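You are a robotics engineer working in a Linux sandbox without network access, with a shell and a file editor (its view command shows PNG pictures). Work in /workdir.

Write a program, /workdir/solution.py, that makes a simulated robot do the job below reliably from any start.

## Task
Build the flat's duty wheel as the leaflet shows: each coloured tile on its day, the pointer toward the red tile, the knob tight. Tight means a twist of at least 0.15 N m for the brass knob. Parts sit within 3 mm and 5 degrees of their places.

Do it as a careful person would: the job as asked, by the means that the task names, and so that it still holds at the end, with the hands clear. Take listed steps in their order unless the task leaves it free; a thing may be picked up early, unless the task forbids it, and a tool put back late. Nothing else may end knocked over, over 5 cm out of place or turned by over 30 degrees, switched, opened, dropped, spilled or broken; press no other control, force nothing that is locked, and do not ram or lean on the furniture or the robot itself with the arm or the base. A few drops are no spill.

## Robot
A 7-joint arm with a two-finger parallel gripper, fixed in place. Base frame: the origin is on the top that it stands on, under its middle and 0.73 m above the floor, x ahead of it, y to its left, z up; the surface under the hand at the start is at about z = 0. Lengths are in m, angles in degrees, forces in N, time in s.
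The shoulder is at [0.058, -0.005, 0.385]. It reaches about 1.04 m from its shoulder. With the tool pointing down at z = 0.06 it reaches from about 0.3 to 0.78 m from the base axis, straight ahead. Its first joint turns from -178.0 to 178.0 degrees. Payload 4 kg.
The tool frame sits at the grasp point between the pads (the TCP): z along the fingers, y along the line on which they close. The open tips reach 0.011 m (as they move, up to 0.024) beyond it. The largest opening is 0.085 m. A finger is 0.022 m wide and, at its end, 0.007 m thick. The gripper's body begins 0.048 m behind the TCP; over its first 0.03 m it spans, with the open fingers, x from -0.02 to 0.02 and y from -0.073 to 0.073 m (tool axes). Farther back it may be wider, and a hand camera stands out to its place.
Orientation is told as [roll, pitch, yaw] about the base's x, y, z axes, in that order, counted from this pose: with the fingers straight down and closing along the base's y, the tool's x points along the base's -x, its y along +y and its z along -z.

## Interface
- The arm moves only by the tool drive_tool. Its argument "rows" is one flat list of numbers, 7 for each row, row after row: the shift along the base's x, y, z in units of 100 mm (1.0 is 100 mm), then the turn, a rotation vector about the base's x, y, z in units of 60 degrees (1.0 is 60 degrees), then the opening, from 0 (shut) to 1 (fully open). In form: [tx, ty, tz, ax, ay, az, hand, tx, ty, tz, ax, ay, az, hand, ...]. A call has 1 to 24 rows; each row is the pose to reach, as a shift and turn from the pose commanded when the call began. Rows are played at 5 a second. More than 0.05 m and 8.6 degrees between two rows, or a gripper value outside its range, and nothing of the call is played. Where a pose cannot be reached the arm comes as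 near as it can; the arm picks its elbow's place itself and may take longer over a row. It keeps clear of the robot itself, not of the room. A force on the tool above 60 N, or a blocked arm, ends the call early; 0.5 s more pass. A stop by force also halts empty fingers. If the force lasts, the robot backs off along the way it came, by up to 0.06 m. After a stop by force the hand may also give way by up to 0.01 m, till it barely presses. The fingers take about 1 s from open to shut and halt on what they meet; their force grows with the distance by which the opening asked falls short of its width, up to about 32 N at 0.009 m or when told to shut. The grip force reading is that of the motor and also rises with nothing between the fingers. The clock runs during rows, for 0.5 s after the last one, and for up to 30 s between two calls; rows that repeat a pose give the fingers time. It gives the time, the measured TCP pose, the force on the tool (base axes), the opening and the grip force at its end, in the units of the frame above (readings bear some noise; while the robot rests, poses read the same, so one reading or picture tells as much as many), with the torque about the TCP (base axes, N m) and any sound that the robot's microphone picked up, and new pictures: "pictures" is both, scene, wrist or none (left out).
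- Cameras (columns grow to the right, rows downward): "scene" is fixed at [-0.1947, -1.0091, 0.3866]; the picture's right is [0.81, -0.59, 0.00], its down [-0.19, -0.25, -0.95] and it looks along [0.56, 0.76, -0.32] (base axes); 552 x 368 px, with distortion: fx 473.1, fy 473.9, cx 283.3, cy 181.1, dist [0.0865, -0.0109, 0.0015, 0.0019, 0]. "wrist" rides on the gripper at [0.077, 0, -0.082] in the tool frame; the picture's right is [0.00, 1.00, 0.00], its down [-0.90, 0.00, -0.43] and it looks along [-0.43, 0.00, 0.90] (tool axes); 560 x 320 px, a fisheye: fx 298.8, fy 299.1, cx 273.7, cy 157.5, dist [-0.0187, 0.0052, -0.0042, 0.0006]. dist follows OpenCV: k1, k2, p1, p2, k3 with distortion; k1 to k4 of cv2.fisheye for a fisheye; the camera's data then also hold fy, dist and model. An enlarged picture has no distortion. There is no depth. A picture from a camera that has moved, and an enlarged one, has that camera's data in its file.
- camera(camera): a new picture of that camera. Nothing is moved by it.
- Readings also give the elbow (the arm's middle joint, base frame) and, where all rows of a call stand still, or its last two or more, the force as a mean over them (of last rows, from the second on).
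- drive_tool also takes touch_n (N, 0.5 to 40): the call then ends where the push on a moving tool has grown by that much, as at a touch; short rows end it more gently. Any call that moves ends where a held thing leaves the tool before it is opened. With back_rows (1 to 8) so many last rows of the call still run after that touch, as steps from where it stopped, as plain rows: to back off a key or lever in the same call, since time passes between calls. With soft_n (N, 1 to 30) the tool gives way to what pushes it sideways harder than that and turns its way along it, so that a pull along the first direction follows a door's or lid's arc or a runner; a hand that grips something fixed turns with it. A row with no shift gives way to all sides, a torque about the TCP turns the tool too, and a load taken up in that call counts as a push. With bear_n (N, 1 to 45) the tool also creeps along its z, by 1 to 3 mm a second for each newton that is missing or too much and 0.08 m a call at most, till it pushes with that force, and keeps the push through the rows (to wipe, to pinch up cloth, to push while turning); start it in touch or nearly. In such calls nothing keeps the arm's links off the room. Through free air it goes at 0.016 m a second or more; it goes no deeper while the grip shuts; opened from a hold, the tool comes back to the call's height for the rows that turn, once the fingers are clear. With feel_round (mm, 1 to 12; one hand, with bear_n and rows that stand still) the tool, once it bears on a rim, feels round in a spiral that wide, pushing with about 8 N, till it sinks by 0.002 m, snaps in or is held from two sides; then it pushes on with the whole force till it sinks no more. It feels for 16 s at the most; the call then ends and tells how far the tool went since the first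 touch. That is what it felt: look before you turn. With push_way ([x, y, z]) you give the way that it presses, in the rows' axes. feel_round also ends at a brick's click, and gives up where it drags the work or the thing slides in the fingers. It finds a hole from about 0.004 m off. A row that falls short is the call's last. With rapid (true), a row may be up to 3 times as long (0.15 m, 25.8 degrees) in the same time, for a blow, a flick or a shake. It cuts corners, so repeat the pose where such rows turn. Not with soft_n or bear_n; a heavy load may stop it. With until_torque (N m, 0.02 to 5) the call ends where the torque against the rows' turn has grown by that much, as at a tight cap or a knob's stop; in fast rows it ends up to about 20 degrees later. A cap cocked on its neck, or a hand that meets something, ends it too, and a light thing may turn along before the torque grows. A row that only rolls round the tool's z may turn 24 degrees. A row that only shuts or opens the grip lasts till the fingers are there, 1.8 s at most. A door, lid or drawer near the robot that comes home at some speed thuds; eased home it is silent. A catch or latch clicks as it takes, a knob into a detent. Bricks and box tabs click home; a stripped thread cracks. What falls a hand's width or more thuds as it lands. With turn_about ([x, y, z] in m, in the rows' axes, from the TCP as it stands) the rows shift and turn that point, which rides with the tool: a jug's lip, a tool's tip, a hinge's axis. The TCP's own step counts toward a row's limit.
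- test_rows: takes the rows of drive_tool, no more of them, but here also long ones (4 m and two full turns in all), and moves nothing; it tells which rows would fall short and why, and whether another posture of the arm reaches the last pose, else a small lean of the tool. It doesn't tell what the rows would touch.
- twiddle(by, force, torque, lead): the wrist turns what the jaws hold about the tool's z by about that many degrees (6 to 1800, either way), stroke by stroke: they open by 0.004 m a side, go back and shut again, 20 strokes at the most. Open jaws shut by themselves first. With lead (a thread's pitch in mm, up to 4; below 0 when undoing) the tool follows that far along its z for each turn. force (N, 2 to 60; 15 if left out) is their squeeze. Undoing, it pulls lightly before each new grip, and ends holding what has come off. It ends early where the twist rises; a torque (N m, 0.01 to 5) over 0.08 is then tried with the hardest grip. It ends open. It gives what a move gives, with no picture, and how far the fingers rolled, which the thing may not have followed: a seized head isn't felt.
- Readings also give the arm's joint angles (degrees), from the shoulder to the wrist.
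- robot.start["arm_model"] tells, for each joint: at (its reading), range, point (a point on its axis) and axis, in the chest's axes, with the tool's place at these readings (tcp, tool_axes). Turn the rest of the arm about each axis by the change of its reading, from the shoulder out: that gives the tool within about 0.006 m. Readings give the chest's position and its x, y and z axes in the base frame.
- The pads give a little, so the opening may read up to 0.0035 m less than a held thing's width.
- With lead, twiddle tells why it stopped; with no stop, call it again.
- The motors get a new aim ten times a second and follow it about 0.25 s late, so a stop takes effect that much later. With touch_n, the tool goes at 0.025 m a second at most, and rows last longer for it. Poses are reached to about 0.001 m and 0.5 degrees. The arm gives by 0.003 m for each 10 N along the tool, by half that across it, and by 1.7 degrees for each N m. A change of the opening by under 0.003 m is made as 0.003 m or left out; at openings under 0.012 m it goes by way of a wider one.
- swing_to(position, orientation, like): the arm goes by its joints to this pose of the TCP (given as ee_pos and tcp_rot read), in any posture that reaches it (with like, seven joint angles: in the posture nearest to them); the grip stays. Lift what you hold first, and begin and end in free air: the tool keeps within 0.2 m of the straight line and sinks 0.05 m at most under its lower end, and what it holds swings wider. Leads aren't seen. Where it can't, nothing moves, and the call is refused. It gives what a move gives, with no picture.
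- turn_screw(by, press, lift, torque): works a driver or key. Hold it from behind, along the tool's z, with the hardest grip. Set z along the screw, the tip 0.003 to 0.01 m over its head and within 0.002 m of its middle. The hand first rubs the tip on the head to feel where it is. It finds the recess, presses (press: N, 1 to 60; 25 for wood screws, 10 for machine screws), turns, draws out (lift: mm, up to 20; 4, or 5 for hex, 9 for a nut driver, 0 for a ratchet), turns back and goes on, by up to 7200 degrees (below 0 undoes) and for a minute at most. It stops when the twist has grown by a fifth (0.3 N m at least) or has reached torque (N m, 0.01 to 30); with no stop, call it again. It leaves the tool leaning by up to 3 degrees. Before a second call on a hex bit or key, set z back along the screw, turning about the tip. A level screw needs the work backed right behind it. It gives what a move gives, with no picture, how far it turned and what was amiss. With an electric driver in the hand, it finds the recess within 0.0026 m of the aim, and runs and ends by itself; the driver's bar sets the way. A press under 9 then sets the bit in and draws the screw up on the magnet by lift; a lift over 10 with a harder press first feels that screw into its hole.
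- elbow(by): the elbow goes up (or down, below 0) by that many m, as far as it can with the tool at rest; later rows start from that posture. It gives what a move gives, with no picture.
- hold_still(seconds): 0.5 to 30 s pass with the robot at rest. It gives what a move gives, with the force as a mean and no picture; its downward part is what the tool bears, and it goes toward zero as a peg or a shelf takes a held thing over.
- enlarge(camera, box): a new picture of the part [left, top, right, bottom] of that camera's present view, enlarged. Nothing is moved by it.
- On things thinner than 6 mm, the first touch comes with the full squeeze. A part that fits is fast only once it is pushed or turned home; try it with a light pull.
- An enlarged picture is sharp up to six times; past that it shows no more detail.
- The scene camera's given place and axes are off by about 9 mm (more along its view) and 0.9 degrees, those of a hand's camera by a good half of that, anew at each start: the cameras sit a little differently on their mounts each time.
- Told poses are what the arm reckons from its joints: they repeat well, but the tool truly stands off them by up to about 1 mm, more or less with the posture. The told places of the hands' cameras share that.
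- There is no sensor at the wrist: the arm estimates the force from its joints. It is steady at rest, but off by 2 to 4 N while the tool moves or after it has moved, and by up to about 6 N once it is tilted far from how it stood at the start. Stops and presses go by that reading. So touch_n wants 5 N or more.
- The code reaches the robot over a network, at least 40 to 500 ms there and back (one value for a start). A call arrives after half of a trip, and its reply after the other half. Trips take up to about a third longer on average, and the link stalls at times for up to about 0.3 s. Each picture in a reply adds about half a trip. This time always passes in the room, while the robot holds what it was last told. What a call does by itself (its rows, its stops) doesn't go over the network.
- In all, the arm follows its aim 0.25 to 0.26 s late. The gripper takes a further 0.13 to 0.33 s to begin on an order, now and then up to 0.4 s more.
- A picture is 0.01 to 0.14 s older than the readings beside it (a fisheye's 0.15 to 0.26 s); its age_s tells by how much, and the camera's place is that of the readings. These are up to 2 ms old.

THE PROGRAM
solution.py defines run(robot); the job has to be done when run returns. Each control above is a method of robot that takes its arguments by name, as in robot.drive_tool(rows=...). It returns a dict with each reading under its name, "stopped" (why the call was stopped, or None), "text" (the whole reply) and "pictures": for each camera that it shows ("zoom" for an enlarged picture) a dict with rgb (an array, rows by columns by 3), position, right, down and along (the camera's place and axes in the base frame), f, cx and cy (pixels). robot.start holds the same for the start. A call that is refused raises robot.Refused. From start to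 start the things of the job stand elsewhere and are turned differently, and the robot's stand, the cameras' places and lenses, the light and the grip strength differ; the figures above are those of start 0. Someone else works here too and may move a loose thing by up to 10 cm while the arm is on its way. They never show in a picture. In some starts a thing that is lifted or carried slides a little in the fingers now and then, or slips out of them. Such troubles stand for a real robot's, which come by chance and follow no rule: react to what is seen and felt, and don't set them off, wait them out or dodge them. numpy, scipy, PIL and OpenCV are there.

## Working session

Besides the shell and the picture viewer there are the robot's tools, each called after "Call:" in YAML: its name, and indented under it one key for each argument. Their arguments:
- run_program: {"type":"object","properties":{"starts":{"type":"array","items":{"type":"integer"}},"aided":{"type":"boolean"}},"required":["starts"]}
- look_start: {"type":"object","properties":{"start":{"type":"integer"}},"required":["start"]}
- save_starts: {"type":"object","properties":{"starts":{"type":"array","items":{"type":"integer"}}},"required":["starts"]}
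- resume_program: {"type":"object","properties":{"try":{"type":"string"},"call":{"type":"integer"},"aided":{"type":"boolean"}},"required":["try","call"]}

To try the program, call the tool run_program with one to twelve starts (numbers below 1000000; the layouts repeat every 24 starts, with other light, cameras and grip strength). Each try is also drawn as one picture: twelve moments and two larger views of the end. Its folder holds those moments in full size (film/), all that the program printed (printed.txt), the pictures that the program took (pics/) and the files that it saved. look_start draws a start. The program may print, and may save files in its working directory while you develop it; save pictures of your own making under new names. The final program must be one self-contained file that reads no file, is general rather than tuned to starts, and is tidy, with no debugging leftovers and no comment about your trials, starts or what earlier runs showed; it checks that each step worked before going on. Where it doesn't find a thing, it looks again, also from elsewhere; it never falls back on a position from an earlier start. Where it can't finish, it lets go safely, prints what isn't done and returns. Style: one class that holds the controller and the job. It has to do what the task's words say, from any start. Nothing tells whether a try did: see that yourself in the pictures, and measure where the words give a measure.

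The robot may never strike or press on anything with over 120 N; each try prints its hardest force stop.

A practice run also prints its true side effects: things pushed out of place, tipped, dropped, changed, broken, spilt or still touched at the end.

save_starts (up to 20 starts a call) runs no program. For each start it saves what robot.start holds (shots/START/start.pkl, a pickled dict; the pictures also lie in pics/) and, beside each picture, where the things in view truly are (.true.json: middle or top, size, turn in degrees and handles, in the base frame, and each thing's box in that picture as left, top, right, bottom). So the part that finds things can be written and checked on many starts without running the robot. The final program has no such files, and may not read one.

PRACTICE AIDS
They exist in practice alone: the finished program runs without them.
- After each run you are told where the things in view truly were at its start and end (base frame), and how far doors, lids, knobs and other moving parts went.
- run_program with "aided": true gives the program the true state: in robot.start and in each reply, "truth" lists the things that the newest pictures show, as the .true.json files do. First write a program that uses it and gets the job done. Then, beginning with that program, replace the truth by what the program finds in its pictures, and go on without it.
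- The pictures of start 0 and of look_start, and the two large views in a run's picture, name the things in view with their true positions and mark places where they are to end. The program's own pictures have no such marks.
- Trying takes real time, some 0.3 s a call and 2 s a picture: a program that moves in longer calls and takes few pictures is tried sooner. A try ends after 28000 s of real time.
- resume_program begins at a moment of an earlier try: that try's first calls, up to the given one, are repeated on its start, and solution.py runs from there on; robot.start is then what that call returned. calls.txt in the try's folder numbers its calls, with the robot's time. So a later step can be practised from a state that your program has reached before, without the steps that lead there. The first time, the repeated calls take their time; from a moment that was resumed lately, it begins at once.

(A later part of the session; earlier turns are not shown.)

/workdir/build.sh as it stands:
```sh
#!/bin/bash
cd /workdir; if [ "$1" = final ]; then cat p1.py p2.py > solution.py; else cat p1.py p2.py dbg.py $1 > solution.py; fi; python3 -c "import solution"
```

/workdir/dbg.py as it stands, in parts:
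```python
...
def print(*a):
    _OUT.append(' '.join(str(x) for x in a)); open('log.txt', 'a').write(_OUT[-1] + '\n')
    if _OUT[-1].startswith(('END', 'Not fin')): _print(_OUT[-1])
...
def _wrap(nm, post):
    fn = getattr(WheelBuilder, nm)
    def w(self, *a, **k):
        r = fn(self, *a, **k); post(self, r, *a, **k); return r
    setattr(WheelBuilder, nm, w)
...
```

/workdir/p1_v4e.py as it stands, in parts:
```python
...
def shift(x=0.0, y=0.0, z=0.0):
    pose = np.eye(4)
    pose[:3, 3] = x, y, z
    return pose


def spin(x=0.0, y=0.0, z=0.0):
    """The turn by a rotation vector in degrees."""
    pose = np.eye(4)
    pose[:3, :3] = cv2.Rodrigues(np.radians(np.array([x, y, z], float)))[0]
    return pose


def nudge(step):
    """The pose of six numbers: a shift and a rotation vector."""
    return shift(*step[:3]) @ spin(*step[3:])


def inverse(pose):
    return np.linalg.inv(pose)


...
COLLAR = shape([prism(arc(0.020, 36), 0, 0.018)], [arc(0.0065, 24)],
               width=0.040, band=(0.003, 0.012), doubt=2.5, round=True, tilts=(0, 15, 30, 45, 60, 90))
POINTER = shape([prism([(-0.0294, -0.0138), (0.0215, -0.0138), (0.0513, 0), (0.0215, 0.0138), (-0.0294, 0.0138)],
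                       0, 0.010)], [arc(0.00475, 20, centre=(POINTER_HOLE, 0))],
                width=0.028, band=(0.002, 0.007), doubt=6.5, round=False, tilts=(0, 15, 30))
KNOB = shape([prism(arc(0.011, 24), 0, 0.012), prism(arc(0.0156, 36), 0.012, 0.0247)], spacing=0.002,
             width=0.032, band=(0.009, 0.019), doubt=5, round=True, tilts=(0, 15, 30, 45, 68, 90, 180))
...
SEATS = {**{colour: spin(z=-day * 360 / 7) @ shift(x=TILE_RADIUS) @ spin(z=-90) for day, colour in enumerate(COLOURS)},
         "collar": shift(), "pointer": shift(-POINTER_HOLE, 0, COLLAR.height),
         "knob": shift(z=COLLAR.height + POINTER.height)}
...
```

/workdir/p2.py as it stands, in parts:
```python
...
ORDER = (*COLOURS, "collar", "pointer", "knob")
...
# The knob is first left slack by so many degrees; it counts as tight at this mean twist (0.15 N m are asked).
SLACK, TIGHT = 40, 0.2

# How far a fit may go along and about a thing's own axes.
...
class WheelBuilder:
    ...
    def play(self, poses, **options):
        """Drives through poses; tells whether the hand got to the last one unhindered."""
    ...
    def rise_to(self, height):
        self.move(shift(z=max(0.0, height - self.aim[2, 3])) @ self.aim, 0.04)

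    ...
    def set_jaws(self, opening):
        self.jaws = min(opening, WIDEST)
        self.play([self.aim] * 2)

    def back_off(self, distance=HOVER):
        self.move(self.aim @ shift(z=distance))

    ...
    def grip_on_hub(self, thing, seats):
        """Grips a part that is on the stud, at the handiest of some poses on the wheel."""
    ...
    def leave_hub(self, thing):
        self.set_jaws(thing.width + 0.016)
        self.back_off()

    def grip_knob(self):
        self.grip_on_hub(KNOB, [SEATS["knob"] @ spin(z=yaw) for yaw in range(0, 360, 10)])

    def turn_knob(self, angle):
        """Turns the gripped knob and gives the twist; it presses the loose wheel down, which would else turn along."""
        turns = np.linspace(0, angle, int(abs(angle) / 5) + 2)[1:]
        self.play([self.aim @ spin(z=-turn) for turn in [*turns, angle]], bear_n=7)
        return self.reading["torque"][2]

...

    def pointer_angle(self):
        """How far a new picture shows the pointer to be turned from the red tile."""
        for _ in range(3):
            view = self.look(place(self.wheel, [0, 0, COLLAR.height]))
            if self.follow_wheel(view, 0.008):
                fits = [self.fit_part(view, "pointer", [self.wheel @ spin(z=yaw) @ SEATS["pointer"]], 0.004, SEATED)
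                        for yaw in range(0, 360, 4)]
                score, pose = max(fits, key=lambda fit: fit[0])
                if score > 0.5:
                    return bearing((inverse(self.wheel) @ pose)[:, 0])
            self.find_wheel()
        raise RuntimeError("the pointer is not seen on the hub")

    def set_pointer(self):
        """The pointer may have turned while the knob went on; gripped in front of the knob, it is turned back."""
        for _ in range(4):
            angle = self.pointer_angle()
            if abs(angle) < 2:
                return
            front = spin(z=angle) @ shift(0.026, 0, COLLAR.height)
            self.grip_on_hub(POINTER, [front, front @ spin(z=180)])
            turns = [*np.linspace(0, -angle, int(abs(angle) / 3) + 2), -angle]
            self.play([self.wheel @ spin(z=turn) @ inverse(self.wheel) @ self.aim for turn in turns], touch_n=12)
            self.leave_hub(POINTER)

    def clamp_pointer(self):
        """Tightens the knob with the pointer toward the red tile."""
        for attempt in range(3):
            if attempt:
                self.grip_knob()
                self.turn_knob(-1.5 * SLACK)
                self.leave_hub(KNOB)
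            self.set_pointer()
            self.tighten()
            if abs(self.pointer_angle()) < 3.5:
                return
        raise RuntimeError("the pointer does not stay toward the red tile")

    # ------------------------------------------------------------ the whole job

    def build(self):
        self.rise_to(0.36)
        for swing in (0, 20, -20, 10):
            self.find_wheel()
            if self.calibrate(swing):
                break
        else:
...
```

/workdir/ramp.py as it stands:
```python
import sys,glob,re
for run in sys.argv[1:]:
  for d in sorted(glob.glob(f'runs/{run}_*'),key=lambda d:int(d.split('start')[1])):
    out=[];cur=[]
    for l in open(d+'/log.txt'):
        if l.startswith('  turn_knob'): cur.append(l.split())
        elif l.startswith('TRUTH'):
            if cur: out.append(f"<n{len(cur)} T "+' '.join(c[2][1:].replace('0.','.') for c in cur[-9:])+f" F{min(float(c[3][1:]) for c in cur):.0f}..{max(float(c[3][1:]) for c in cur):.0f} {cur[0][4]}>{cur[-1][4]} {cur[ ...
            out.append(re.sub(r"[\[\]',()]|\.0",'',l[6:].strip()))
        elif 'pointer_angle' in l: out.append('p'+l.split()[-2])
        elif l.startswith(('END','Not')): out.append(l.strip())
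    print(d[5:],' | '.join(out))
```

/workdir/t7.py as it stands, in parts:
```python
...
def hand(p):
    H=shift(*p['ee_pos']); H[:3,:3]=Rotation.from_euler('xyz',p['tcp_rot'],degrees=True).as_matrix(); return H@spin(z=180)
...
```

```bash
cd /workdir; grep -v "play n" runs/045_start119/log.txt | cut -c1-190
```

```text
TRUTH [('llar', 294.0, -276.0, 35.0, -109.0), ('nter', 311.0, -275.0, 49.0, -90.0), ('knob', 294.0, -275.0, 67.0, -50.0), ('base', 307.0, -275.0, 37.0, -90.0)]
  turn_knob 2 T0.19 F7.3 z87.5 y-75.1 o0.0316 g34.8
TRUTH [('llar', 294.0, -276.0, 35.0, -109.0), ('nter', 311.0, -275.0, 49.0, -90.0), ('knob', 294.0, -275.0, 67.0, -52.0), ('base', 307.0, -275.0, 37.0, -90.0)]
  turn_knob 2 T0.12 F7.4 z87.5 y-77.2 o0.0316 g34.9
TRUTH [('llar', 294.0, -276.0, 35.0, -109.0), ('nter', 311.0, -275.0, 49.0, -90.0), ('knob', 294.0, -275.0, 67.0, -54.0), ('base', 307.0, -275.0, 37.0, -90.0)]
  turn_knob 2 T0.08 F7.5 z87.5 y-79.1 o0.0316 g34.4
TRUTH [('llar', 294.0, -276.0, 35.0, -109.0), ('nter', 311.0, -275.0, 49.0, -90.0), ('knob', 294.0, -275.0, 67.0, -56.0), ('base', 307.0, -275.0, 37.0, -90.0)]
  turn_knob 2 T0.09 F7.1 z87.4 y-81.4 o0.0316 g34.3
TRUTH [('llar', 294.0, -276.0, 35.0, -109.0), ('nter', 311.0, -275.0, 49.0, -90.0), ('knob', 294.0, -275.0, 67.0, -58.0), ('base', 307.0, -275.0, 37.0, -90.0)]
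  turn_knob 2 T0.01 F7.0 z87.4 y-83.1 o0.0316 g35.0
TRUTH [('llar', 294.0, -276.0, 35.0, -109.0), ('nter', 311.0, -275.0, 49.0, -90.0), ('knob', 294.0, -275.0, 67.0, -60.0), ('base', 307.0, -275.0, 37.0, -90.0)]
  turn_knob 2 T0.02 F8.2 z87.4 y-85.4 o0.0316 g34.7
TRUTH [('llar', 294.0, -276.0, 35.0, -109.0), ('nter', 311.0, -275.0, 49.0, -90.0), ('knob', 294.0, -275.0, 67.0, -62.0), ('base', 307.0, -275.0, 37.0, -90.0)]
  turn_knob 2 T0.05 F9.1 z87.4 y-87.4 o0.0316 g35.1
TRUTH [('llar', 294.0, -276.0, 35.0, -109.0), ('nter', 311.0, -275.0, 49.0, -90.0), ('knob', 294.0, -275.0, 67.0, -64.0), ('base', 307.0, -275.0, 37.0, -90.0)]
  turn_knob 2 T-0.01 F8.3 z87.4 y-89.4 o0.0316 g35.1
TRUTH [('llar', 294.0, -276.0, 35.0, -109.0), ('nter', 311.0, -275.0, 49.0, -90.0), ('knob', 294.0, -275.0, 67.0, -66.0), ('base', 307.0, -275.0, 37.0, -90.0)]
  turn_knob 2 T0.04 F6.4 z87.4 y-91.4 o0.0316 g35.0
TRUTH [('llar', 294.0, -276.0, 35.0, -109.0), ('nter', 311.0, -275.0, 49.0, -90.0), ('knob', 294.0, -275.0, 67.0, -68.0), ('base', 307.0, -275.0, 37.0, -90.0)]
  turn_knob 2 T0.10 F7.2 z87.4 y-93.3 o0.0316 g34.9
TRUTH [('llar', 294.0, -276.0, 35.0, -109.0), ('nter', 311.0, -275.0, 49.0, -90.0), ('knob', 294.0, -275.0, 67.0, -70.0), ('base', 307.0, -275.0, 37.0, -90.0)]
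  turn_knob 2 T0.12 F6.8 z87.4 y-95.2 o0.0316 g34.8
TRUTH [('llar', 294.0, -276.0, 35.0, -109.0), ('nter', 311.0, -275.0, 49.0, -90.0), ('knob', 294.0, -275.0, 67.0, -72.0), ('base', 307.0, -275.0, 37.0, -90.0)]
  turn_knob 2 T0.27 F5.5 z87.4 y-97.1 o0.0316 g34.2
TRUTH [('llar', 294.0, -276.0, 35.0, -109.0), ('nter', 311.0, -275.0, 49.0, -90.0), ('knob', 294.0, -275.0, 67.0, -74.0), ('base', 307.0, -275.0, 37.0, -90.0)]
  turn_knob 2 T0.33 F6.0 z87.4 y-99.0 o0.0316 g34.7
TRUTH [('llar', 294.0, -276.0, 35.0, -109.0), ('nter', 311.0, -275.0, 49.0, -90.0), ('knob', 294.0, -275.0, 67.0, -76.0), ('base', 307.0, -275.0, 37.0, -90.0)]
  turn_knob 2 T0.37 F4.5 z87.3 y-100.8 o0.0316 g35.2
TRUTH [('llar', 294.0, -276.0, 35.0, -109.0), ('nter', 311.0, -275.0, 49.0, -90.0), ('knob', 294.0, -275.0, 67.0, -78.0), ('base', 307.0, -275.0, 37.0, -90.0)]
TRUTH [('llar', 294.0, -276.0, 35.0, -109.0), ('nter', 311.0, -275.0, 49.0, -90.0), ('knob', 294.0, -275.0, 67.0, -78.0), ('base', 307.0, -275.0, 37.0, -90.0)]
TRUTH [('llar', 294.0, -276.0, 35.0, -109.0), ('nter', 311.0, -275.0, 49.0, -90.0), ('knob', 294.0, -275.0, 67.0, -78.0), ('base', 307.0, -275.0, 37.0, -90.0)]
END
```

```bash
cd /workdir; cat > res119.py <<'EOF'

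def run(robot):
    r = robot.hold_still(seconds=.5); r['pictures'] = robot.camera(camera='wrist')['pictures']; robot.start = r
    b = WheelBuilder(robot)
    def truth(tag=''):
        print('TRUTH', tag, [(t['name'][-4:], t['yaw']) for t in robot.camera(camera="scene")['truth'] if any(k in t['name'] for k in ('pointer','knob','base','collar'))], b.reading['clock'])
    b.jaws = KNOB.width - 0.012
    truth('start')
    for i in range(24):
        b.turn_knob(-2)
        if i % 2: truth()
    b.set_jaws(KNOB.width + 0.016); truth()
    b.back_off(); truth()
    print('END')
EOF
./build.sh res119.py
```

```text
(no output)
```

Call:
resume_program:
  try: "043_start119"
  call: 277
  aided: true

```text
start 119: the program ran to its end; ended at 722 s after 43 calls; force stops 0; side effects: none; picture: runs/046_start119/film.png
truly, at the start (base frame, m): red duty tile middle [0.413, -0.493, 0.016], turned 129.0 degrees; blue duty tile middle [0.285, 0.022, 0.016], turned -165.0 degrees; white duty tile middle [0.276, -0.612, 0.016], turned -40.0 degrees; green duty tile middle [0.427, -0.07, 0.016], turned 155.0 degrees; orange duty tile middle [0.424, 0.055, 0.016], turned -65.0 degrees; purple duty tile middle [0.301, -0.473, 0.016], turned -21.0 degrees; yellow duty tile middle [0.285, -0.075, 0.016], turned -87.0 degrees; wooden collar middle [0.185, -0.075, 0.017], turned -90.0 degrees; black pointer middle [0.195, -0.592, 0.023], turned -180.0 degrees; brass knob middle [0.185, 0.035, 0.021], turned -90.0 degrees; duty wheel base middle [0.309, -0.275, 0.037], turned -90.0 degrees; grey craft mat middle [0.295, -0.275, 0.009], turned -90.0 degrees; duty wheel leaflet middle [0.628, -0.224, 0.133], turned -85.0 degrees
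truly, at the end (base frame, m): red duty tile middle [0.363, -0.274, 0.034], turned -90.0 degrees; blue duty tile middle [0.338, -0.329, 0.034], turned -141.0 degrees; white duty tile middle [0.279, -0.343, 0.034], turned 168.0 degrees; green duty tile middle [0.231, -0.306, 0.034], turned 116.0 degrees; orange duty tile middle [0.23, -0.246, 0.034], turned 64.0 degrees; purple duty tile middle [0.278, -0.208, 0.034], turned 13.0 degrees; yellow duty tile middle [0.337, -0.22, 0.034], turned -38.0 degrees; wooden collar middle [0.293, -0.276, 0.035], turned -118.0 degrees; black pointer middle [0.31, -0.279, 0.049], turned -106.0 degrees; brass knob middle [0.294, -0.275, 0.067], turned -88.0 degrees; duty wheel base middle [0.307, -0.275, 0.037], turned -90.0 degrees; grey craft mat middle [0.295, -0.275, 0.009], turned -90.0 degrees; duty wheel leaflet middle [0.628, -0.224, 0.133], turned -85.0 degrees
END
```

```bash
cd /workdir; grep -v "play n" runs/046_start119/log.txt | cut -c1-190
```

```text
TRUTH start [('llar', -119.0), ('nter', -106.0), ('knob', -91.0), ('base', -90.0)] 682.9
  turn_knob -2 T-0.14 F6.6 z87.1 y-85.8 o0.0316 g34.5
  turn_knob -2 T-0.03 F4.1 z86.9 y-83.8 o0.0316 g34.8
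TRUTH  [('llar', -119.0), ('nter', -106.0), ('knob', -91.0), ('base', -90.0)] 686.1
  turn_knob -2 T-0.04 F5.8 z86.6 y-81.7 o0.0316 g34.4
  turn_knob -2 T0.10 F6.7 z86.2 y-79.5 o0.0313 g35.0
TRUTH  [('llar', -119.0), ('nter', -106.0), ('knob', -91.0), ('base', -90.0)] 688.8
  turn_knob -2 T0.01 F6.6 z86.0 y-77.6 o0.0307 g34.7
  turn_knob -2 T-0.15 F6.2 z85.8 y-76.1 o0.0307 g34.4
TRUTH  [('llar', -119.0), ('nter', -106.0), ('knob', -91.0), ('base', -90.0)] 691.6
  turn_knob -2 T-0.19 F6.3 z85.7 y-74.1 o0.0307 g34.3
  turn_knob -2 T-0.43 F7.0 z85.5 y-72.4 o0.0313 g35.1
TRUTH  [('llar', -119.0), ('nter', -106.0), ('knob', -90.0), ('base', -90.0)] 694.4
  turn_knob -2 T-0.57 F6.8 z85.3 y-70.6 o0.0313 g34.5
  turn_knob -2 T-0.37 F6.5 z85.1 y-68.3 o0.0316 g34.8
TRUTH  [('llar', -119.0), ('nter', -106.0), ('knob', -90.0), ('base', -90.0)] 697.1
  turn_knob -2 T-0.22 F6.7 z84.9 y-66.3 o0.0316 g34.7
  turn_knob -2 T-0.37 F6.8 z84.7 y-64.1 o0.0316 g35.1
TRUTH  [('llar', -119.0), ('nter', -106.0), ('knob', -90.0), ('base', -90.0)] 699.9
  turn_knob -2 T-0.23 F7.0 z84.4 y-62.1 o0.0319 g34.7
  turn_knob -2 T-0.09 F6.1 z84.3 y-59.9 o0.0319 g34.6
TRUTH  [('llar', -119.0), ('nter', -106.0), ('knob', -89.0), ('base', -90.0)] 702.6
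  turn_knob -2 T-0.19 F6.7 z84.3 y-57.8 o0.0319 g34.6
  turn_knob -2 T-0.06 F6.9 z84.1 y-56.0 o0.0316 g35.4
TRUTH  [('llar', -119.0), ('nter', -106.0), ('knob', -89.0), ('base', -90.0)] 705.4
  turn_knob -2 T-0.06 F6.9 z83.9 y-53.6 o0.0316 g34.1
  turn_knob -2 T-0.05 F7.3 z83.5 y-51.8 o0.0316 g34.4
TRUTH  [('llar', -119.0), ('nter', -106.0), ('knob', -89.0), ('base', -90.0)] 708.2
  turn_knob -2 T-0.02 F5.3 z83.3 y-49.6 o0.0313 g34.8
  turn_knob -2 T-0.01 F7.4 z83.1 y-47.5 o0.0313 g34.7
TRUTH  [('llar', -119.0), ('nter', -106.0), ('knob', -89.0), ('base', -90.0)] 711.0
  turn_knob -2 T0.00 F7.1 z82.8 y-45.7 o0.0307 g34.8
  turn_knob -2 T-0.07 F6.8 z82.7 y-43.9 o0.0307 g34.1
TRUTH  [('llar', -119.0), ('nter', -106.0), ('knob', -89.0), ('base', -90.0)] 713.7
  turn_knob -2 T-0.10 F5.8 z82.5 y-42.0 o0.0307 g34.8
  turn_knob -2 T-0.32 F6.2 z82.4 y-40.3 o0.0313 g34.4
TRUTH  [('llar', -118.0), ('nter', -106.0), ('knob', -88.0), ('base', -90.0)] 716.5
TRUTH  [('llar', -118.0), ('nter', -106.0), ('knob', -88.0), ('base', -90.0)] 719.1
TRUTH  [('llar', -118.0), ('nter', -106.0), ('knob', -88.0), ('base', -90.0)] 721.3
END
```

```bash
cd /workdir; cat > res119.py <<'EOF'

def run(robot):
    r = robot.hold_still(seconds=.5); r['pictures'] = robot.camera(camera='wrist')['pictures']; robot.start = r
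    b = WheelBuilder(robot)
    def truth(tag=''):
        T = {t['name'][-4:]: t['yaw'] for t in robot.camera(camera="scene")['truth'] if any(k in t['name'] for k in ('pointer','knob','base','collar'))}
        print('TRUTH', tag, T, round(b.hand[2,3]*1e3,1), b.reading['clock']); return T
    b.jaws = KNOB.width - 0.012
    truth('start')
    for step, cycles in ((22, 30), (7.33, 12), (2, 12)):
        for i in range(cycles):
            n = round(22 / step)
            for k in range(n): b.turn_knob(step)
            for k in range(n): b.turn_knob(-step)
            if step < 20 or i % 3 == 2:
                T = truth(f'{step} {i}')
                if T['knob'] < -68: break
        else: continue
        break
    b.set_jaws(KNOB.width + 0.016); b.back_off(); truth()
    print('END')
EOF
./build.sh res119.py
```

```text
(no output)
```

Call:
resume_program:
  try: "043_start119"
  call: 270
  aided: true

```text
start 119: the program ran to its end; ended at 1221 s after 436 calls; force stops 0; side effects: none; picture: runs/047_start119/film.png
truly, at the start (base frame, m): red duty tile middle [0.413, -0.493, 0.016], turned 129.0 degrees; blue duty tile middle [0.285, 0.022, 0.016], turned -165.0 degrees; white duty tile middle [0.276, -0.612, 0.016], turned -40.0 degrees; green duty tile middle [0.427, -0.07, 0.016], turned 155.0 degrees; orange duty tile middle [0.424, 0.055, 0.016], turned -65.0 degrees; purple duty tile middle [0.301, -0.473, 0.016], turned -21.0 degrees; yellow duty tile middle [0.285, -0.075, 0.016], turned -87.0 degrees; wooden collar middle [0.185, -0.075, 0.017], turned -90.0 degrees; black pointer middle [0.195, -0.592, 0.023], turned -180.0 degrees; brass knob middle [0.185, 0.035, 0.021], turned -90.0 degrees; duty wheel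 base middle [0.309, -0.275, 0.037], turned -90.0 degrees; grey craft mat middle [0.295, -0.275, 0.009], turned -90.0 degrees; duty wheel leaflet middle [0.628, -0.224, 0.133], turned -85.0 degrees
truly, at the end (base frame, m): red duty tile middle [0.364, -0.276, 0.034], turned -88.0 degrees; blue duty tile middle [0.34, -0.331, 0.034], turned -139.0 degrees; white duty tile middle [0.282, -0.347, 0.034], turned 170.0 degrees; green duty tile middle [0.233, -0.311, 0.034], turned 118.0 degrees; orange duty tile middle [0.23, -0.251, 0.034], turned 66.0 degrees; purple duty tile middle [0.276, -0.211, 0.034], turned 15.0 degrees; yellow duty tile middle [0.336, -0.222, 0.034], turned -36.0 degrees; wooden collar middle [0.295, -0.278, 0.035], turned -111.0 degrees; black pointer middle [0.312, -0.279, 0.049], turned -92.0 degrees; brass knob middle [0.294, -0.278, 0.067], turned -58.0 degrees; duty wheel base middle [0.308, -0.278, 0.037], turned -88.0 degrees; grey craft mat middle [0.295, -0.275, 0.009], turned -90.0 degrees; duty wheel leaflet middle [0.628, -0.224, 0.133], turned -85.0 degrees
END
```

```bash
cd /workdir; grep "TRUTH" runs/047_start119/log.txt | tr -d "{}':," | cut -c6-100
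```

```text
 start llar -109.0 nter -90.0 knob -50.0 base -90.0 87.5 674.7
 22 2 llar -109.0 nter -90.0 knob -51.0 base -90.0 87.5 687.4
 22 5 llar -109.0 nter -90.0 knob -51.0 base -90.0 87.4 699.6
 22 8 llar -109.0 nter -90.0 knob -51.0 base -90.0 87.3 711.9
 22 11 llar -109.0 nter -90.0 knob -52.0 base -90.0 87.2 724.2
 22 14 llar -110.0 nter -90.0 knob -58.0 base -90.0 86.6 736.5
 22 17 llar -105.0 nter -86.0 knob -59.0 base -87.0 82.3 748.8
 22 20 llar -105.0 nter -86.0 knob -59.0 base -87.0 80.9 761.0
 22 23 llar -105.0 nter -86.0 knob -59.0 base -87.0 79.7 773.3
 22 26 llar -105.0 nter -86.0 knob -59.0 base -87.0 78.6 785.5
 22 29 llar -105.0 nter -86.0 knob -59.0 base -87.0 77.6 797.8
 7.33 0 llar -116.0 nter -97.0 knob -57.0 base -87.0 77.3 806.5
 7.33 1 llar -116.0 nter -97.0 knob -57.0 base -87.0 77.3 815.1
 7.33 2 llar -111.0 nter -92.0 knob -57.0 base -87.0 77.6 823.8
 7.33 3 llar -112.0 nter -94.0 knob -58.0 base -87.0 77.4 832.5
 7.33 4 llar -112.0 nter -94.0 knob -58.0 base -87.0 77.4 841.1
 7.33 5 llar -110.0 nter -92.0 knob -58.0 base -87.0 77.4 849.8
 7.33 6 llar -110.0 nter -92.0 knob -58.0 base -87.0 77.3 858.4
 7.33 7 llar -110.0 nter -92.0 knob -58.0 base -87.0 77.3 867.1
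 7.33 8 llar -110.0 nter -92.0 knob -58.0 base -87.0 77.4 875.8
 7.33 9 llar -110.0 nter -92.0 knob -58.0 base -87.0 77.3 884.4
 7.33 10 llar -110.0 nter -92.0 knob -58.0 base -87.0 77.5 893.1
 7.33 11 llar -111.0 nter -92.0 knob -58.0 base -87.0 77.4 901.8
 2 0 llar -110.0 nter -92.0 knob -58.0 base -87.0 77.4 928.0
 2 1 llar -111.0 nter -92.0 knob -58.0 base -87.0 77.3 954.2
 2 2 llar -111.0 nter -92.0 knob -58.0 base -87.0 77.3 980.5
 2 3 llar -111.0 nter -92.0 knob -58.0 base -87.0 77.1 1006.8
 2 4 llar -111.0 nter -93.0 knob -58.0 base -88.0 77.3 1033.0
 2 5 llar -110.0 nter -92.0 knob -58.0 base -88.0 77.5 1059.2
 2 6 llar -111.0 nter -92.0 knob -58.0 base -88.0 77.6 1085.5
 2 7 llar -111.0 nter -92.0 knob -58.0 base -88.0 77.3 1111.8
 2 8 llar -111.0 nter -92.0 knob -58.0 base -88.0 77.4 1138.0
 2 9 llar -110.0 nter -92.0 knob -58.0 base -88.0 77.4 1164.2
 2 10 llar -110.0 nter -92.0 knob -58.0 base -88.0 77.5 1190.4
 2 11 llar -111.0 nter -92.0 knob -58.0 base -88.0 77.2 1216.6
  llar -111.0 nter -92.0 knob -58.0 base -88.0 150.1 1220.8
```

```bash
cd /workdir; cp solution_v6.py solution.py; ls -l --time-style=full-iso runs/047_start119/ res119.py | cut -c24-; grep "turn_knob\|TRUTH" runs/047_start119/log.txt | sed -n 26,56p | tr -d "{}':," | cut -c1-100
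```

```text
t  927 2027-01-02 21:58:23.498550049 +0000 res119.py



t   15939 1970-01-01 00:00:00.000000000 +0000 calls.txt
t    4096 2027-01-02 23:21:13.239991857 +0000 film
t 1298807 1970-01-01 00:00:00.000000000 +0000 film.png
t   68595 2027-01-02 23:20:45.719447879 +0000 log.txt
t    4096 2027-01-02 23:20:45.709312760 +0000 pics
t       4 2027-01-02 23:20:45.719447879 +0000 printed.txt
t   69791 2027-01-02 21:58:40.561747132 +0000 solution.py
  turn_knob -22 T0.00 F6.9 z87.3 y-73.6 o0.0316 g34.8
  turn_knob 22 T-0.03 F6.1 z87.2 y-95.1 o0.0316 g34.4
  turn_knob -22 T0.05 F7.5 z87.2 y-73.6 o0.0316 g35.2
TRUTH 22 11 llar -109.0 nter -90.0 knob -52.0 base -90.0 87.2 724.2
  turn_knob 22 T0.27 F5.9 z87.1 y-95.0 o0.0316 g35.1
  turn_knob -22 T0.03 F7.4 z86.9 y-73.2 o0.0313 g34.9
  turn_knob 22 T0.30 F7.2 z86.8 y-94.8 o0.0313 g35.0
  turn_knob -22 T0.00 F7.8 z86.7 y-73.4 o0.0307 g34.8
  turn_knob 22 T0.37 F6.6 z86.7 y-94.7 o0.0307 g35.0
  turn_knob -22 T-0.05 F7.0 z86.6 y-73.6 o0.0307 g34.5
TRUTH 22 14 llar -110.0 nter -90.0 knob -58.0 base -90.0 86.6 736.5
  turn_knob 22 T0.48 F7.2 z83.3 y-94.6 o0.0307 g34.7
  turn_knob -22 T0.05 F6.8 z83.2 y-73.4 o0.0307 g34.6
  turn_knob 22 T0.42 F7.4 z82.9 y-94.4 o0.0307 g34.5
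  turn_knob -22 T0.01 F8.4 z82.7 y-73.5 o0.0307 g34.4
  turn_knob 22 T0.56 F6.3 z82.6 y-94.7 o0.0307 g34.2
  turn_knob -22 T-0.06 F8.5 z82.3 y-73.6 o0.0307 g34.4
TRUTH 22 17 llar -105.0 nter -86.0 knob -59.0 base -87.0 82.3 748.8
  turn_knob 22 T0.58 F6.3 z82.1 y-94.5 o0.0307 g34.3
  turn_knob -22 T0.01 F8.9 z81.9 y-73.4 o0.0307 g33.9
  turn_knob 22 T0.51 F6.1 z81.6 y-94.6 o0.0307 g34.5
  turn_knob -22 T0.04 F5.5 z81.4 y-73.4 o0.0307 g33.8
  turn_knob 22 T0.43 F7.0 z81.2 y-94.6 o0.0307 g34.1
  turn_knob -22 T-0.04 F8.8 z80.9 y-73.4 o0.0307 g34.2
TRUTH 22 20 llar -105.0 nter -86.0 knob -59.0 base -87.0 80.9 761.0
  turn_knob 22 T0.56 F6.8 z80.7 y-94.4 o0.0307 g34.7
  turn_knob -22 T0.04 F2.9 z80.5 y-73.5 o0.0307 g33.7
  turn_knob 22 T0.53 F5.8 z80.3 y-94.3 o0.0307 g34.1
  turn_knob -22 T-0.02 F9.2 z80.1 y-73.4 o0.0307 g34.1
  turn_knob 22 T0.54 F7.3 z79.8 y-94.6 o0.0307 g34.2
  turn_knob -22 T0.00 F4.1 z79.7 y-73.4 o0.0307 g33.5
```

```bash
cd /workdir && cp p2_v7.py p2.py && python3 - <<'EOF'
s=open('p2.py').read()
a=s.index("    def turn_knob(self, angle):"); b=s.index("    def pointer_angle(self):")
s=s[:a]+'''    def turn_knob(self, step):
        """Turns the gripped knob and gives the twist; it presses the loose wheel down, which would else turn along."""
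        self.play([self.aim @ spin(z=-step)] * 2, bear_n=7)
        return self.reading["torque"][2]

    def tighten(self):
        """Turns the slack knob in small steps; tells whether the twist, averaged against its noise, has risen."""
        twists, tight = [], False
        for _ in range(6):
            top = self.grip_knob()
            for _ in range(45):
                twists.append(self.turn_knob(2))
                tight = len(twists) > 15 and np.mean(twists[-6:]) - np.median(twists[:12]) > TIGHT
                if tight or self.hand[2, 3] < top - SINK:
                    break
            self.leave_hub(KNOB)
            if tight:
                break
        return tight

    def slacken(self):
        """Turns the knob back till it runs freely; one that is too tight for the fingers gives only bit by bit."""
        for _ in range(15):
            top = self.grip_knob()
            for _ in range(35):
                self.turn_knob(-2)
                if self.hand[2, 3] < top - SINK:
                    break
            free = self.hand[2, 3] > top - SINK / 2
            self.leave_hub(KNOB)
            if free:
                return
        raise RuntimeError("the knob cannot be slackened to set the pointer")

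'''+s[b:]
a=s.index("    def set_pointer(self):"); b=s.index("    # ------------------------------------------------------------ the whole job")
s=s[:a]+'''    def set_pointer(self):
        """Turns the pointer toward the red tile if it is off; tells whether it is there, and stops if it is clamped."""
        angle = self.pointer_angle()
        for _ in range(4):
            if abs(angle) < 2:
                break
            front = spin(z=angle) @ shift(0.026, 0, COLLAR.height)
            self.grip_on_hub(POINTER, [front, front @ spin(z=180)])
            turns = [*np.linspace(0, -angle, int(abs(angle) / 3) + 2), -angle]
            self.play([self.wheel @ spin(z=turn) @ inverse(self.wheel) @ self.aim for turn in turns], touch_n=12)
            self.leave_hub(POINTER)
            before, angle = angle, self.pointer_angle()
            if abs(angle - before) < abs(before) / 4:
                break
        return abs(angle) < ASKEW

    def clamp_pointer(self):
        """Tightens the knob with the pointer toward the red tile; where that fails, it begins anew from slack."""
        for attempt in range(5):
            if attempt:
                self.slacken()
            if self.set_pointer() and self.tighten() and abs(self.pointer_angle()) < ASKEW:
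                return
        raise RuntimeError("the knob is not sure to be tight with the pointer toward the red tile")

'''+s[b:]
def sub(a,b):
    global s
    assert s.count(a)==1,(a,s.count(a)); s=s.replace(a,b)
sub('''    def grip_knob(self):
        self.grip_on_hub(KNOB, [SEATS["knob"] @ spin(z=yaw) for yaw in range(0, 360, 10)])
''','''    def grip_knob(self):
        """Grips the knob on the stud and gives the hand's height."""
        self.grip_on_hub(KNOB, [SEATS["knob"] @ spin(z=yaw) for yaw in range(0, 360, 10)])
        return self.hand[2, 3]
''')
sub('''SLACK, TIGHT = 40, 0.2
''','''# Fingers that slip round it also sink on it, and are let sink so far. The pointer may end so many degrees off.
SLACK, TIGHT, SINK, ASKEW = 40, 0.2, 0.004, 3.5
''')
open('p2.py','w').write(s)
EOF
awk 'length>120{print FILENAME": "FNR": "length}' p2.py
cat >> dbg.py <<'EOF'
for _n in ('set_pointer', 'slacken'):
    _wrap(_n, lambda s, r, *a, _n=_n, **k: print(('!! ' if r is not None and not r else '') + _n, r, f"t{s.reading['clock']:.0f}"))
EOF
cat > res119.py <<'EOF'

def run(robot):
    r = robot.hold_still(seconds=.5); r['pictures'] = robot.camera(camera='wrist')['pictures']; robot.start = r
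    b = WheelBuilder(robot)
    b.mount = nudge(np.array([.00014, .00342, -.01109, -.49, -.52, -.11]))
    b.wheel = b.mat = shift(.2937, -.2757, .0257) @ spin(z=.6)
    b.seated = list(ORDER)
    b.leave_hub(KNOB)
    try: b.clamp_pointer(); b.rise_to(.22)
    except RuntimeError as e: print('Not finished', e)
    print('END t', b.reading['clock'])
EOF
./build.sh res119.py
```

```text
(no output)
```

Call:
resume_program:
  try: "043_start119"
  call: 277
  aided: true

```text
start 119: the program ran to its end; ended at 871 s after 139 calls; force stops 0; side effects: none; picture: runs/048_start119/film.png
truly, at the start (base frame, m): red duty tile middle [0.413, -0.493, 0.016], turned 129.0 degrees; blue duty tile middle [0.285, 0.022, 0.016], turned -165.0 degrees; white duty tile middle [0.276, -0.612, 0.016], turned -40.0 degrees; green duty tile middle [0.427, -0.07, 0.016], turned 155.0 degrees; orange duty tile middle [0.424, 0.055, 0.016], turned -65.0 degrees; purple duty tile middle [0.301, -0.473, 0.016], turned -21.0 degrees; yellow duty tile middle [0.285, -0.075, 0.016], turned -87.0 degrees; wooden collar middle [0.185, -0.075, 0.017], turned -90.0 degrees; black pointer middle [0.195, -0.592, 0.023], turned -180.0 degrees; brass knob middle [0.185, 0.035, 0.021], turned -90.0 degrees; duty wheel base middle [0.309, -0.275, 0.037], turned -90.0 degrees; grey craft mat middle [0.295, -0.275, 0.009], turned -90.0 degrees; duty wheel leaflet middle [0.628, -0.224, 0.133], turned -85.0 degrees
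truly, at the end (base frame, m): red duty tile middle [0.361, -0.268, 0.034], turned -86.0 degrees; blue duty tile middle [0.34, -0.324, 0.034], turned -137.0 degrees; white duty tile middle [0.282, -0.342, 0.034], turned 171.0 degrees; green duty tile middle [0.232, -0.308, 0.034], turned 120.0 degrees; orange duty tile middle [0.227, -0.248, 0.034], turned 68.0 degrees; purple duty tile middle [0.272, -0.207, 0.034], turned 17.0 degrees; yellow duty tile middle [0.331, -0.216, 0.034], turned -34.0 degrees; wooden collar middle [0.292, -0.274, 0.035], turned -115.0 degrees; black pointer middle [0.309, -0.273, 0.049], turned -87.0 degrees; brass knob middle [0.292, -0.273, 0.067], turned -75.0 degrees; duty wheel base middle [0.305, -0.272, 0.037], turned -86.0 degrees; grey craft mat middle [0.295, -0.275, 0.009], turned -90.0 degrees; duty wheel leaflet middle [0.628, -0.224, 0.133], turned -85.0 degrees
END t 871.3
```

```bash
cd /workdir; cp solution_v6.py solution.py; python3 ramp.py 048 | tr '|' '\n' | cut -c1-150
```

```text
048_start119 nter -106 knob -91 base -90 t688 
 p-17.1 
 nter -102 knob -87 base -86 t705 
 p-16.6 
 <n25 T -.10 -.04 -.31 -.36 -.44 -.36 -.24 -.26 -.31 F4..11 z86.2>z82.2 o0.0313>o0.0316 g34.8> 
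 nter -102 knob -84 base -86 t750 
 <n35 T .02 .01 .02 -.04 -.04 .02 -.03 -.02 .00 F5..10 z85.7>z84.3 o0.0313>o0.0313 g34.9> 
 nter -102 knob -23 base -86 t804 
 p-15.9 
 nter -86 knob -23 base -86 t822 
 p-0.8 
 <n26 T .17 .08 .17 .23 .22 .31 .37 .38 .48 F4..8 z86.6>z85.8 o0.0316>o0.0316 g35.0> 
 nter -87 knob -75 base -86 t867 
 p-1.3 
 END t 871.3
```

```bash
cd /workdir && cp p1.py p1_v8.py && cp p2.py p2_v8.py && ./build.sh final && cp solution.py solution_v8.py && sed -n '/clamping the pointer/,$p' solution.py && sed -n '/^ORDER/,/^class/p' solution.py
```

```text
    # ------------------------------------------------------------ clamping the pointer

    def grip_on_hub(self, thing, seats):
        """Grips a part that is on the stud, at the handiest of some poses on the wheel."""
        holds = [seat @ shift(z=thing.band[0] + fingertip(thing.width)) for seat in seats]
        for _ in range(3):
            hold = min(holds, key=lambda hold: abs(twist(self.wheel @ hold)) + 1000 * (not in_reach(self.wheel @ hold)))
            self.jaws = thing.width + 0.016
            hovering = self.travel(self.wheel @ hold @ shift(z=HOVER))
            if hovering and self.follow_wheel(self.look(self.wheel[:3, 3]), 0.02):
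                hand = self.wheel @ hold
                if self.move(hand @ shift(z=0.03), 0.012) and self.move(hand, 0.005, touch_n=8):
                    self.set_jaws(thing.width - 0.012)
                    if abs(self.reading["opening"] - thing.width) < 0.004:
                        return
                self.leave_hub(thing)
            self.find_wheel()
        raise RuntimeError("the fingers get no grip at the hub, so the pointer is not clamped")

    def leave_hub(self, thing):
        self.set_jaws(thing.width + 0.016)
        self.back_off()

    def grip_knob(self):
        """Grips the knob on the stud and gives the hand's height."""
        self.grip_on_hub(KNOB, [SEATS["knob"] @ spin(z=yaw) for yaw in range(0, 360, 10)])
        return self.hand[2, 3]

    def turn_knob(self, step):
        """Turns the gripped knob and gives the twist; it presses the loose wheel down, which would else turn along."""
        self.play([self.aim @ spin(z=-step)] * 2, bear_n=7)
        return self.reading["torque"][2]

    def tighten(self):
        """Turns the slack knob in small steps; tells whether the twist, averaged against its noise, has risen."""
        twists, tight = [], False
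        for _ in range(6):
            top = self.grip_knob()
            for _ in range(45):
                twists.append(self.turn_knob(2))
                tight = len(twists) > 15 and np.mean(twists[-6:]) - np.median(twists[:12]) > TIGHT
                if tight or self.hand[2, 3] < top - SINK:
                    break
            self.leave_hub(KNOB)
            if tight:
                break
        return tight

    def slacken(self):
        """Turns the knob back till it runs freely; one that is too tight for the fingers gives only bit by bit."""
        for _ in range(15):
            top = self.grip_knob()
            for _ in range(35):
                self.turn_knob(-2)
                if self.hand[2, 3] < top - SINK:
                    break
            free = self.hand[2, 3] > top - SINK / 2
            self.leave_hub(KNOB)
            if free:
                return
        raise RuntimeError("the knob cannot be slackened to set the pointer")

    def pointer_angle(self):
        """How far a new picture shows the pointer to be turned from the red tile."""
        for _ in range(3):
            view = self.look(place(self.wheel, [0, 0, COLLAR.height]))
            if self.follow_wheel(view, 0.008):
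                fits = [self.fit_part(view, "pointer", [self.wheel @ spin(z=yaw) @ SEATS["pointer"]], 0.004, SEATED)
                        for yaw in range(0, 360, 4)]
                score, pose = max(fits, key=lambda fit: fit[0])
                if score > 0.5:
                    return bearing((inverse(self.wheel) @ pose)[:, 0])
            self.find_wheel()
        raise RuntimeError("the pointer is not seen on the hub")

    def set_pointer(self):
        """Turns the pointer toward the red tile if it is off; tells whether it is there, and stops if it is clamped."""
        angle = self.pointer_angle()
        for _ in range(4):
            if abs(angle) < 2:
                break
            front = spin(z=angle) @ shift(0.026, 0, COLLAR.height)
            self.grip_on_hub(POINTER, [front, front @ spin(z=180)])
            turns = [*np.linspace(0, -angle, int(abs(angle) / 3) + 2), -angle]
            self.play([self.wheel @ spin(z=turn) @ inverse(self.wheel) @ self.aim for turn in turns], touch_n=12)
            self.leave_hub(POINTER)
            before, angle = angle, self.pointer_angle()
            if abs(angle - before) < abs(before) / 4:
                break
        return abs(angle) < ASKEW

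    def clamp_pointer(self):
        """Tightens the knob with the pointer toward the red tile; where that fails, it begins anew from slack."""
        for attempt in range(5):
            if attempt:
                self.slacken()
            if self.set_pointer() and self.tighten() and abs(self.pointer_angle()) < ASKEW:
                return
        raise RuntimeError("the knob is not sure to be tight with the pointer toward the red tile")

    # ------------------------------------------------------------ the whole job

    def build(self):
        self.rise_to(0.36)
        for swing in (0, 20, -20, 10):
            self.find_wheel()
            if self.calibrate(swing):
                break
        else:
            raise RuntimeError("the views of the wheel do not agree")
        self.find_surroundings()
        for spot in self.spots()[:5]:
            if len(self.loose) < len(ORDER):
                self.survey(spot)
        self.sticks = self.loose.get("pointer")
        for name in ORDER:
            self.fit(name)
        self.clamp_pointer()

    def run(self):
        try:
            self.build()
        except (RuntimeError, self.robot.Refused) as trouble:
            left = [name for name in ORDER if name not in self.seated]
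            print(f"Not finished: {trouble}. Parts still to be fitted: {', '.join(left) or 'none'}.")
            if self.held:
                self.set_aside()
        self.rise_to(0.22)


def run(robot):
    WheelBuilder(robot).run()
ORDER = (*COLOURS, "collar", "pointer", "knob")
HOVER, TRAVEL_HEIGHT, STICK_HEIGHT = 0.075, 0.11, 0.01
THREAD_PITCH, THREAD_LENGTH = 0.00125, 0.0075

# The knob is first left slack by so many degrees; it counts as tight at this mean twist (0.15 N m are asked).
# Fingers that slip round it also sink on it, and are let sink so far. The pointer may end so many degrees off.
SLACK, TIGHT, SINK, ASKEW = 40, 0.2, 0.004, 3.5

# How far a fit may go along and about a thing's own axes.
LYING = (0.005, 0.005, 0.005, 5, 5, 5)
HELD = (0.004, 0.001, 0.003, 2, 5, 1)
UNTILTED = (0.004, 0.004, 0.002, 0.1, 0.1, 3)
SEATED = (0.0005, 0.0005, 0.003, 0.3, 0.3, 3)
STANDING = (0.005, 0.005, 0.0005, 0.15, 0.15, 3)
UNCALIBRATED = (0.01, 0.01, 0.01, 1, 1, 3)

# Where a part that catches on its pins or on the stud is tried, from where they were seen.
ASIDES = [(0, 0), *arc(0.001, 6)[[0, 3, 1, 4, 2, 5]], *arc(0.0019, 9)]

# Where to look for parts, from the wheel's middle: toward Monday and to its left.
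SPOTS = ((-0.03, 0), (0, 0.27), (0, -0.27), (-0.17, 0.02), (-0.12, -0.36), (-0.1, 0.25), (0.12, 0.42), (0.12, -0.4),
         (-0.25, -0.15), (0.2, 0.15), (0.2, -0.15))


class WheelBuilder:
```

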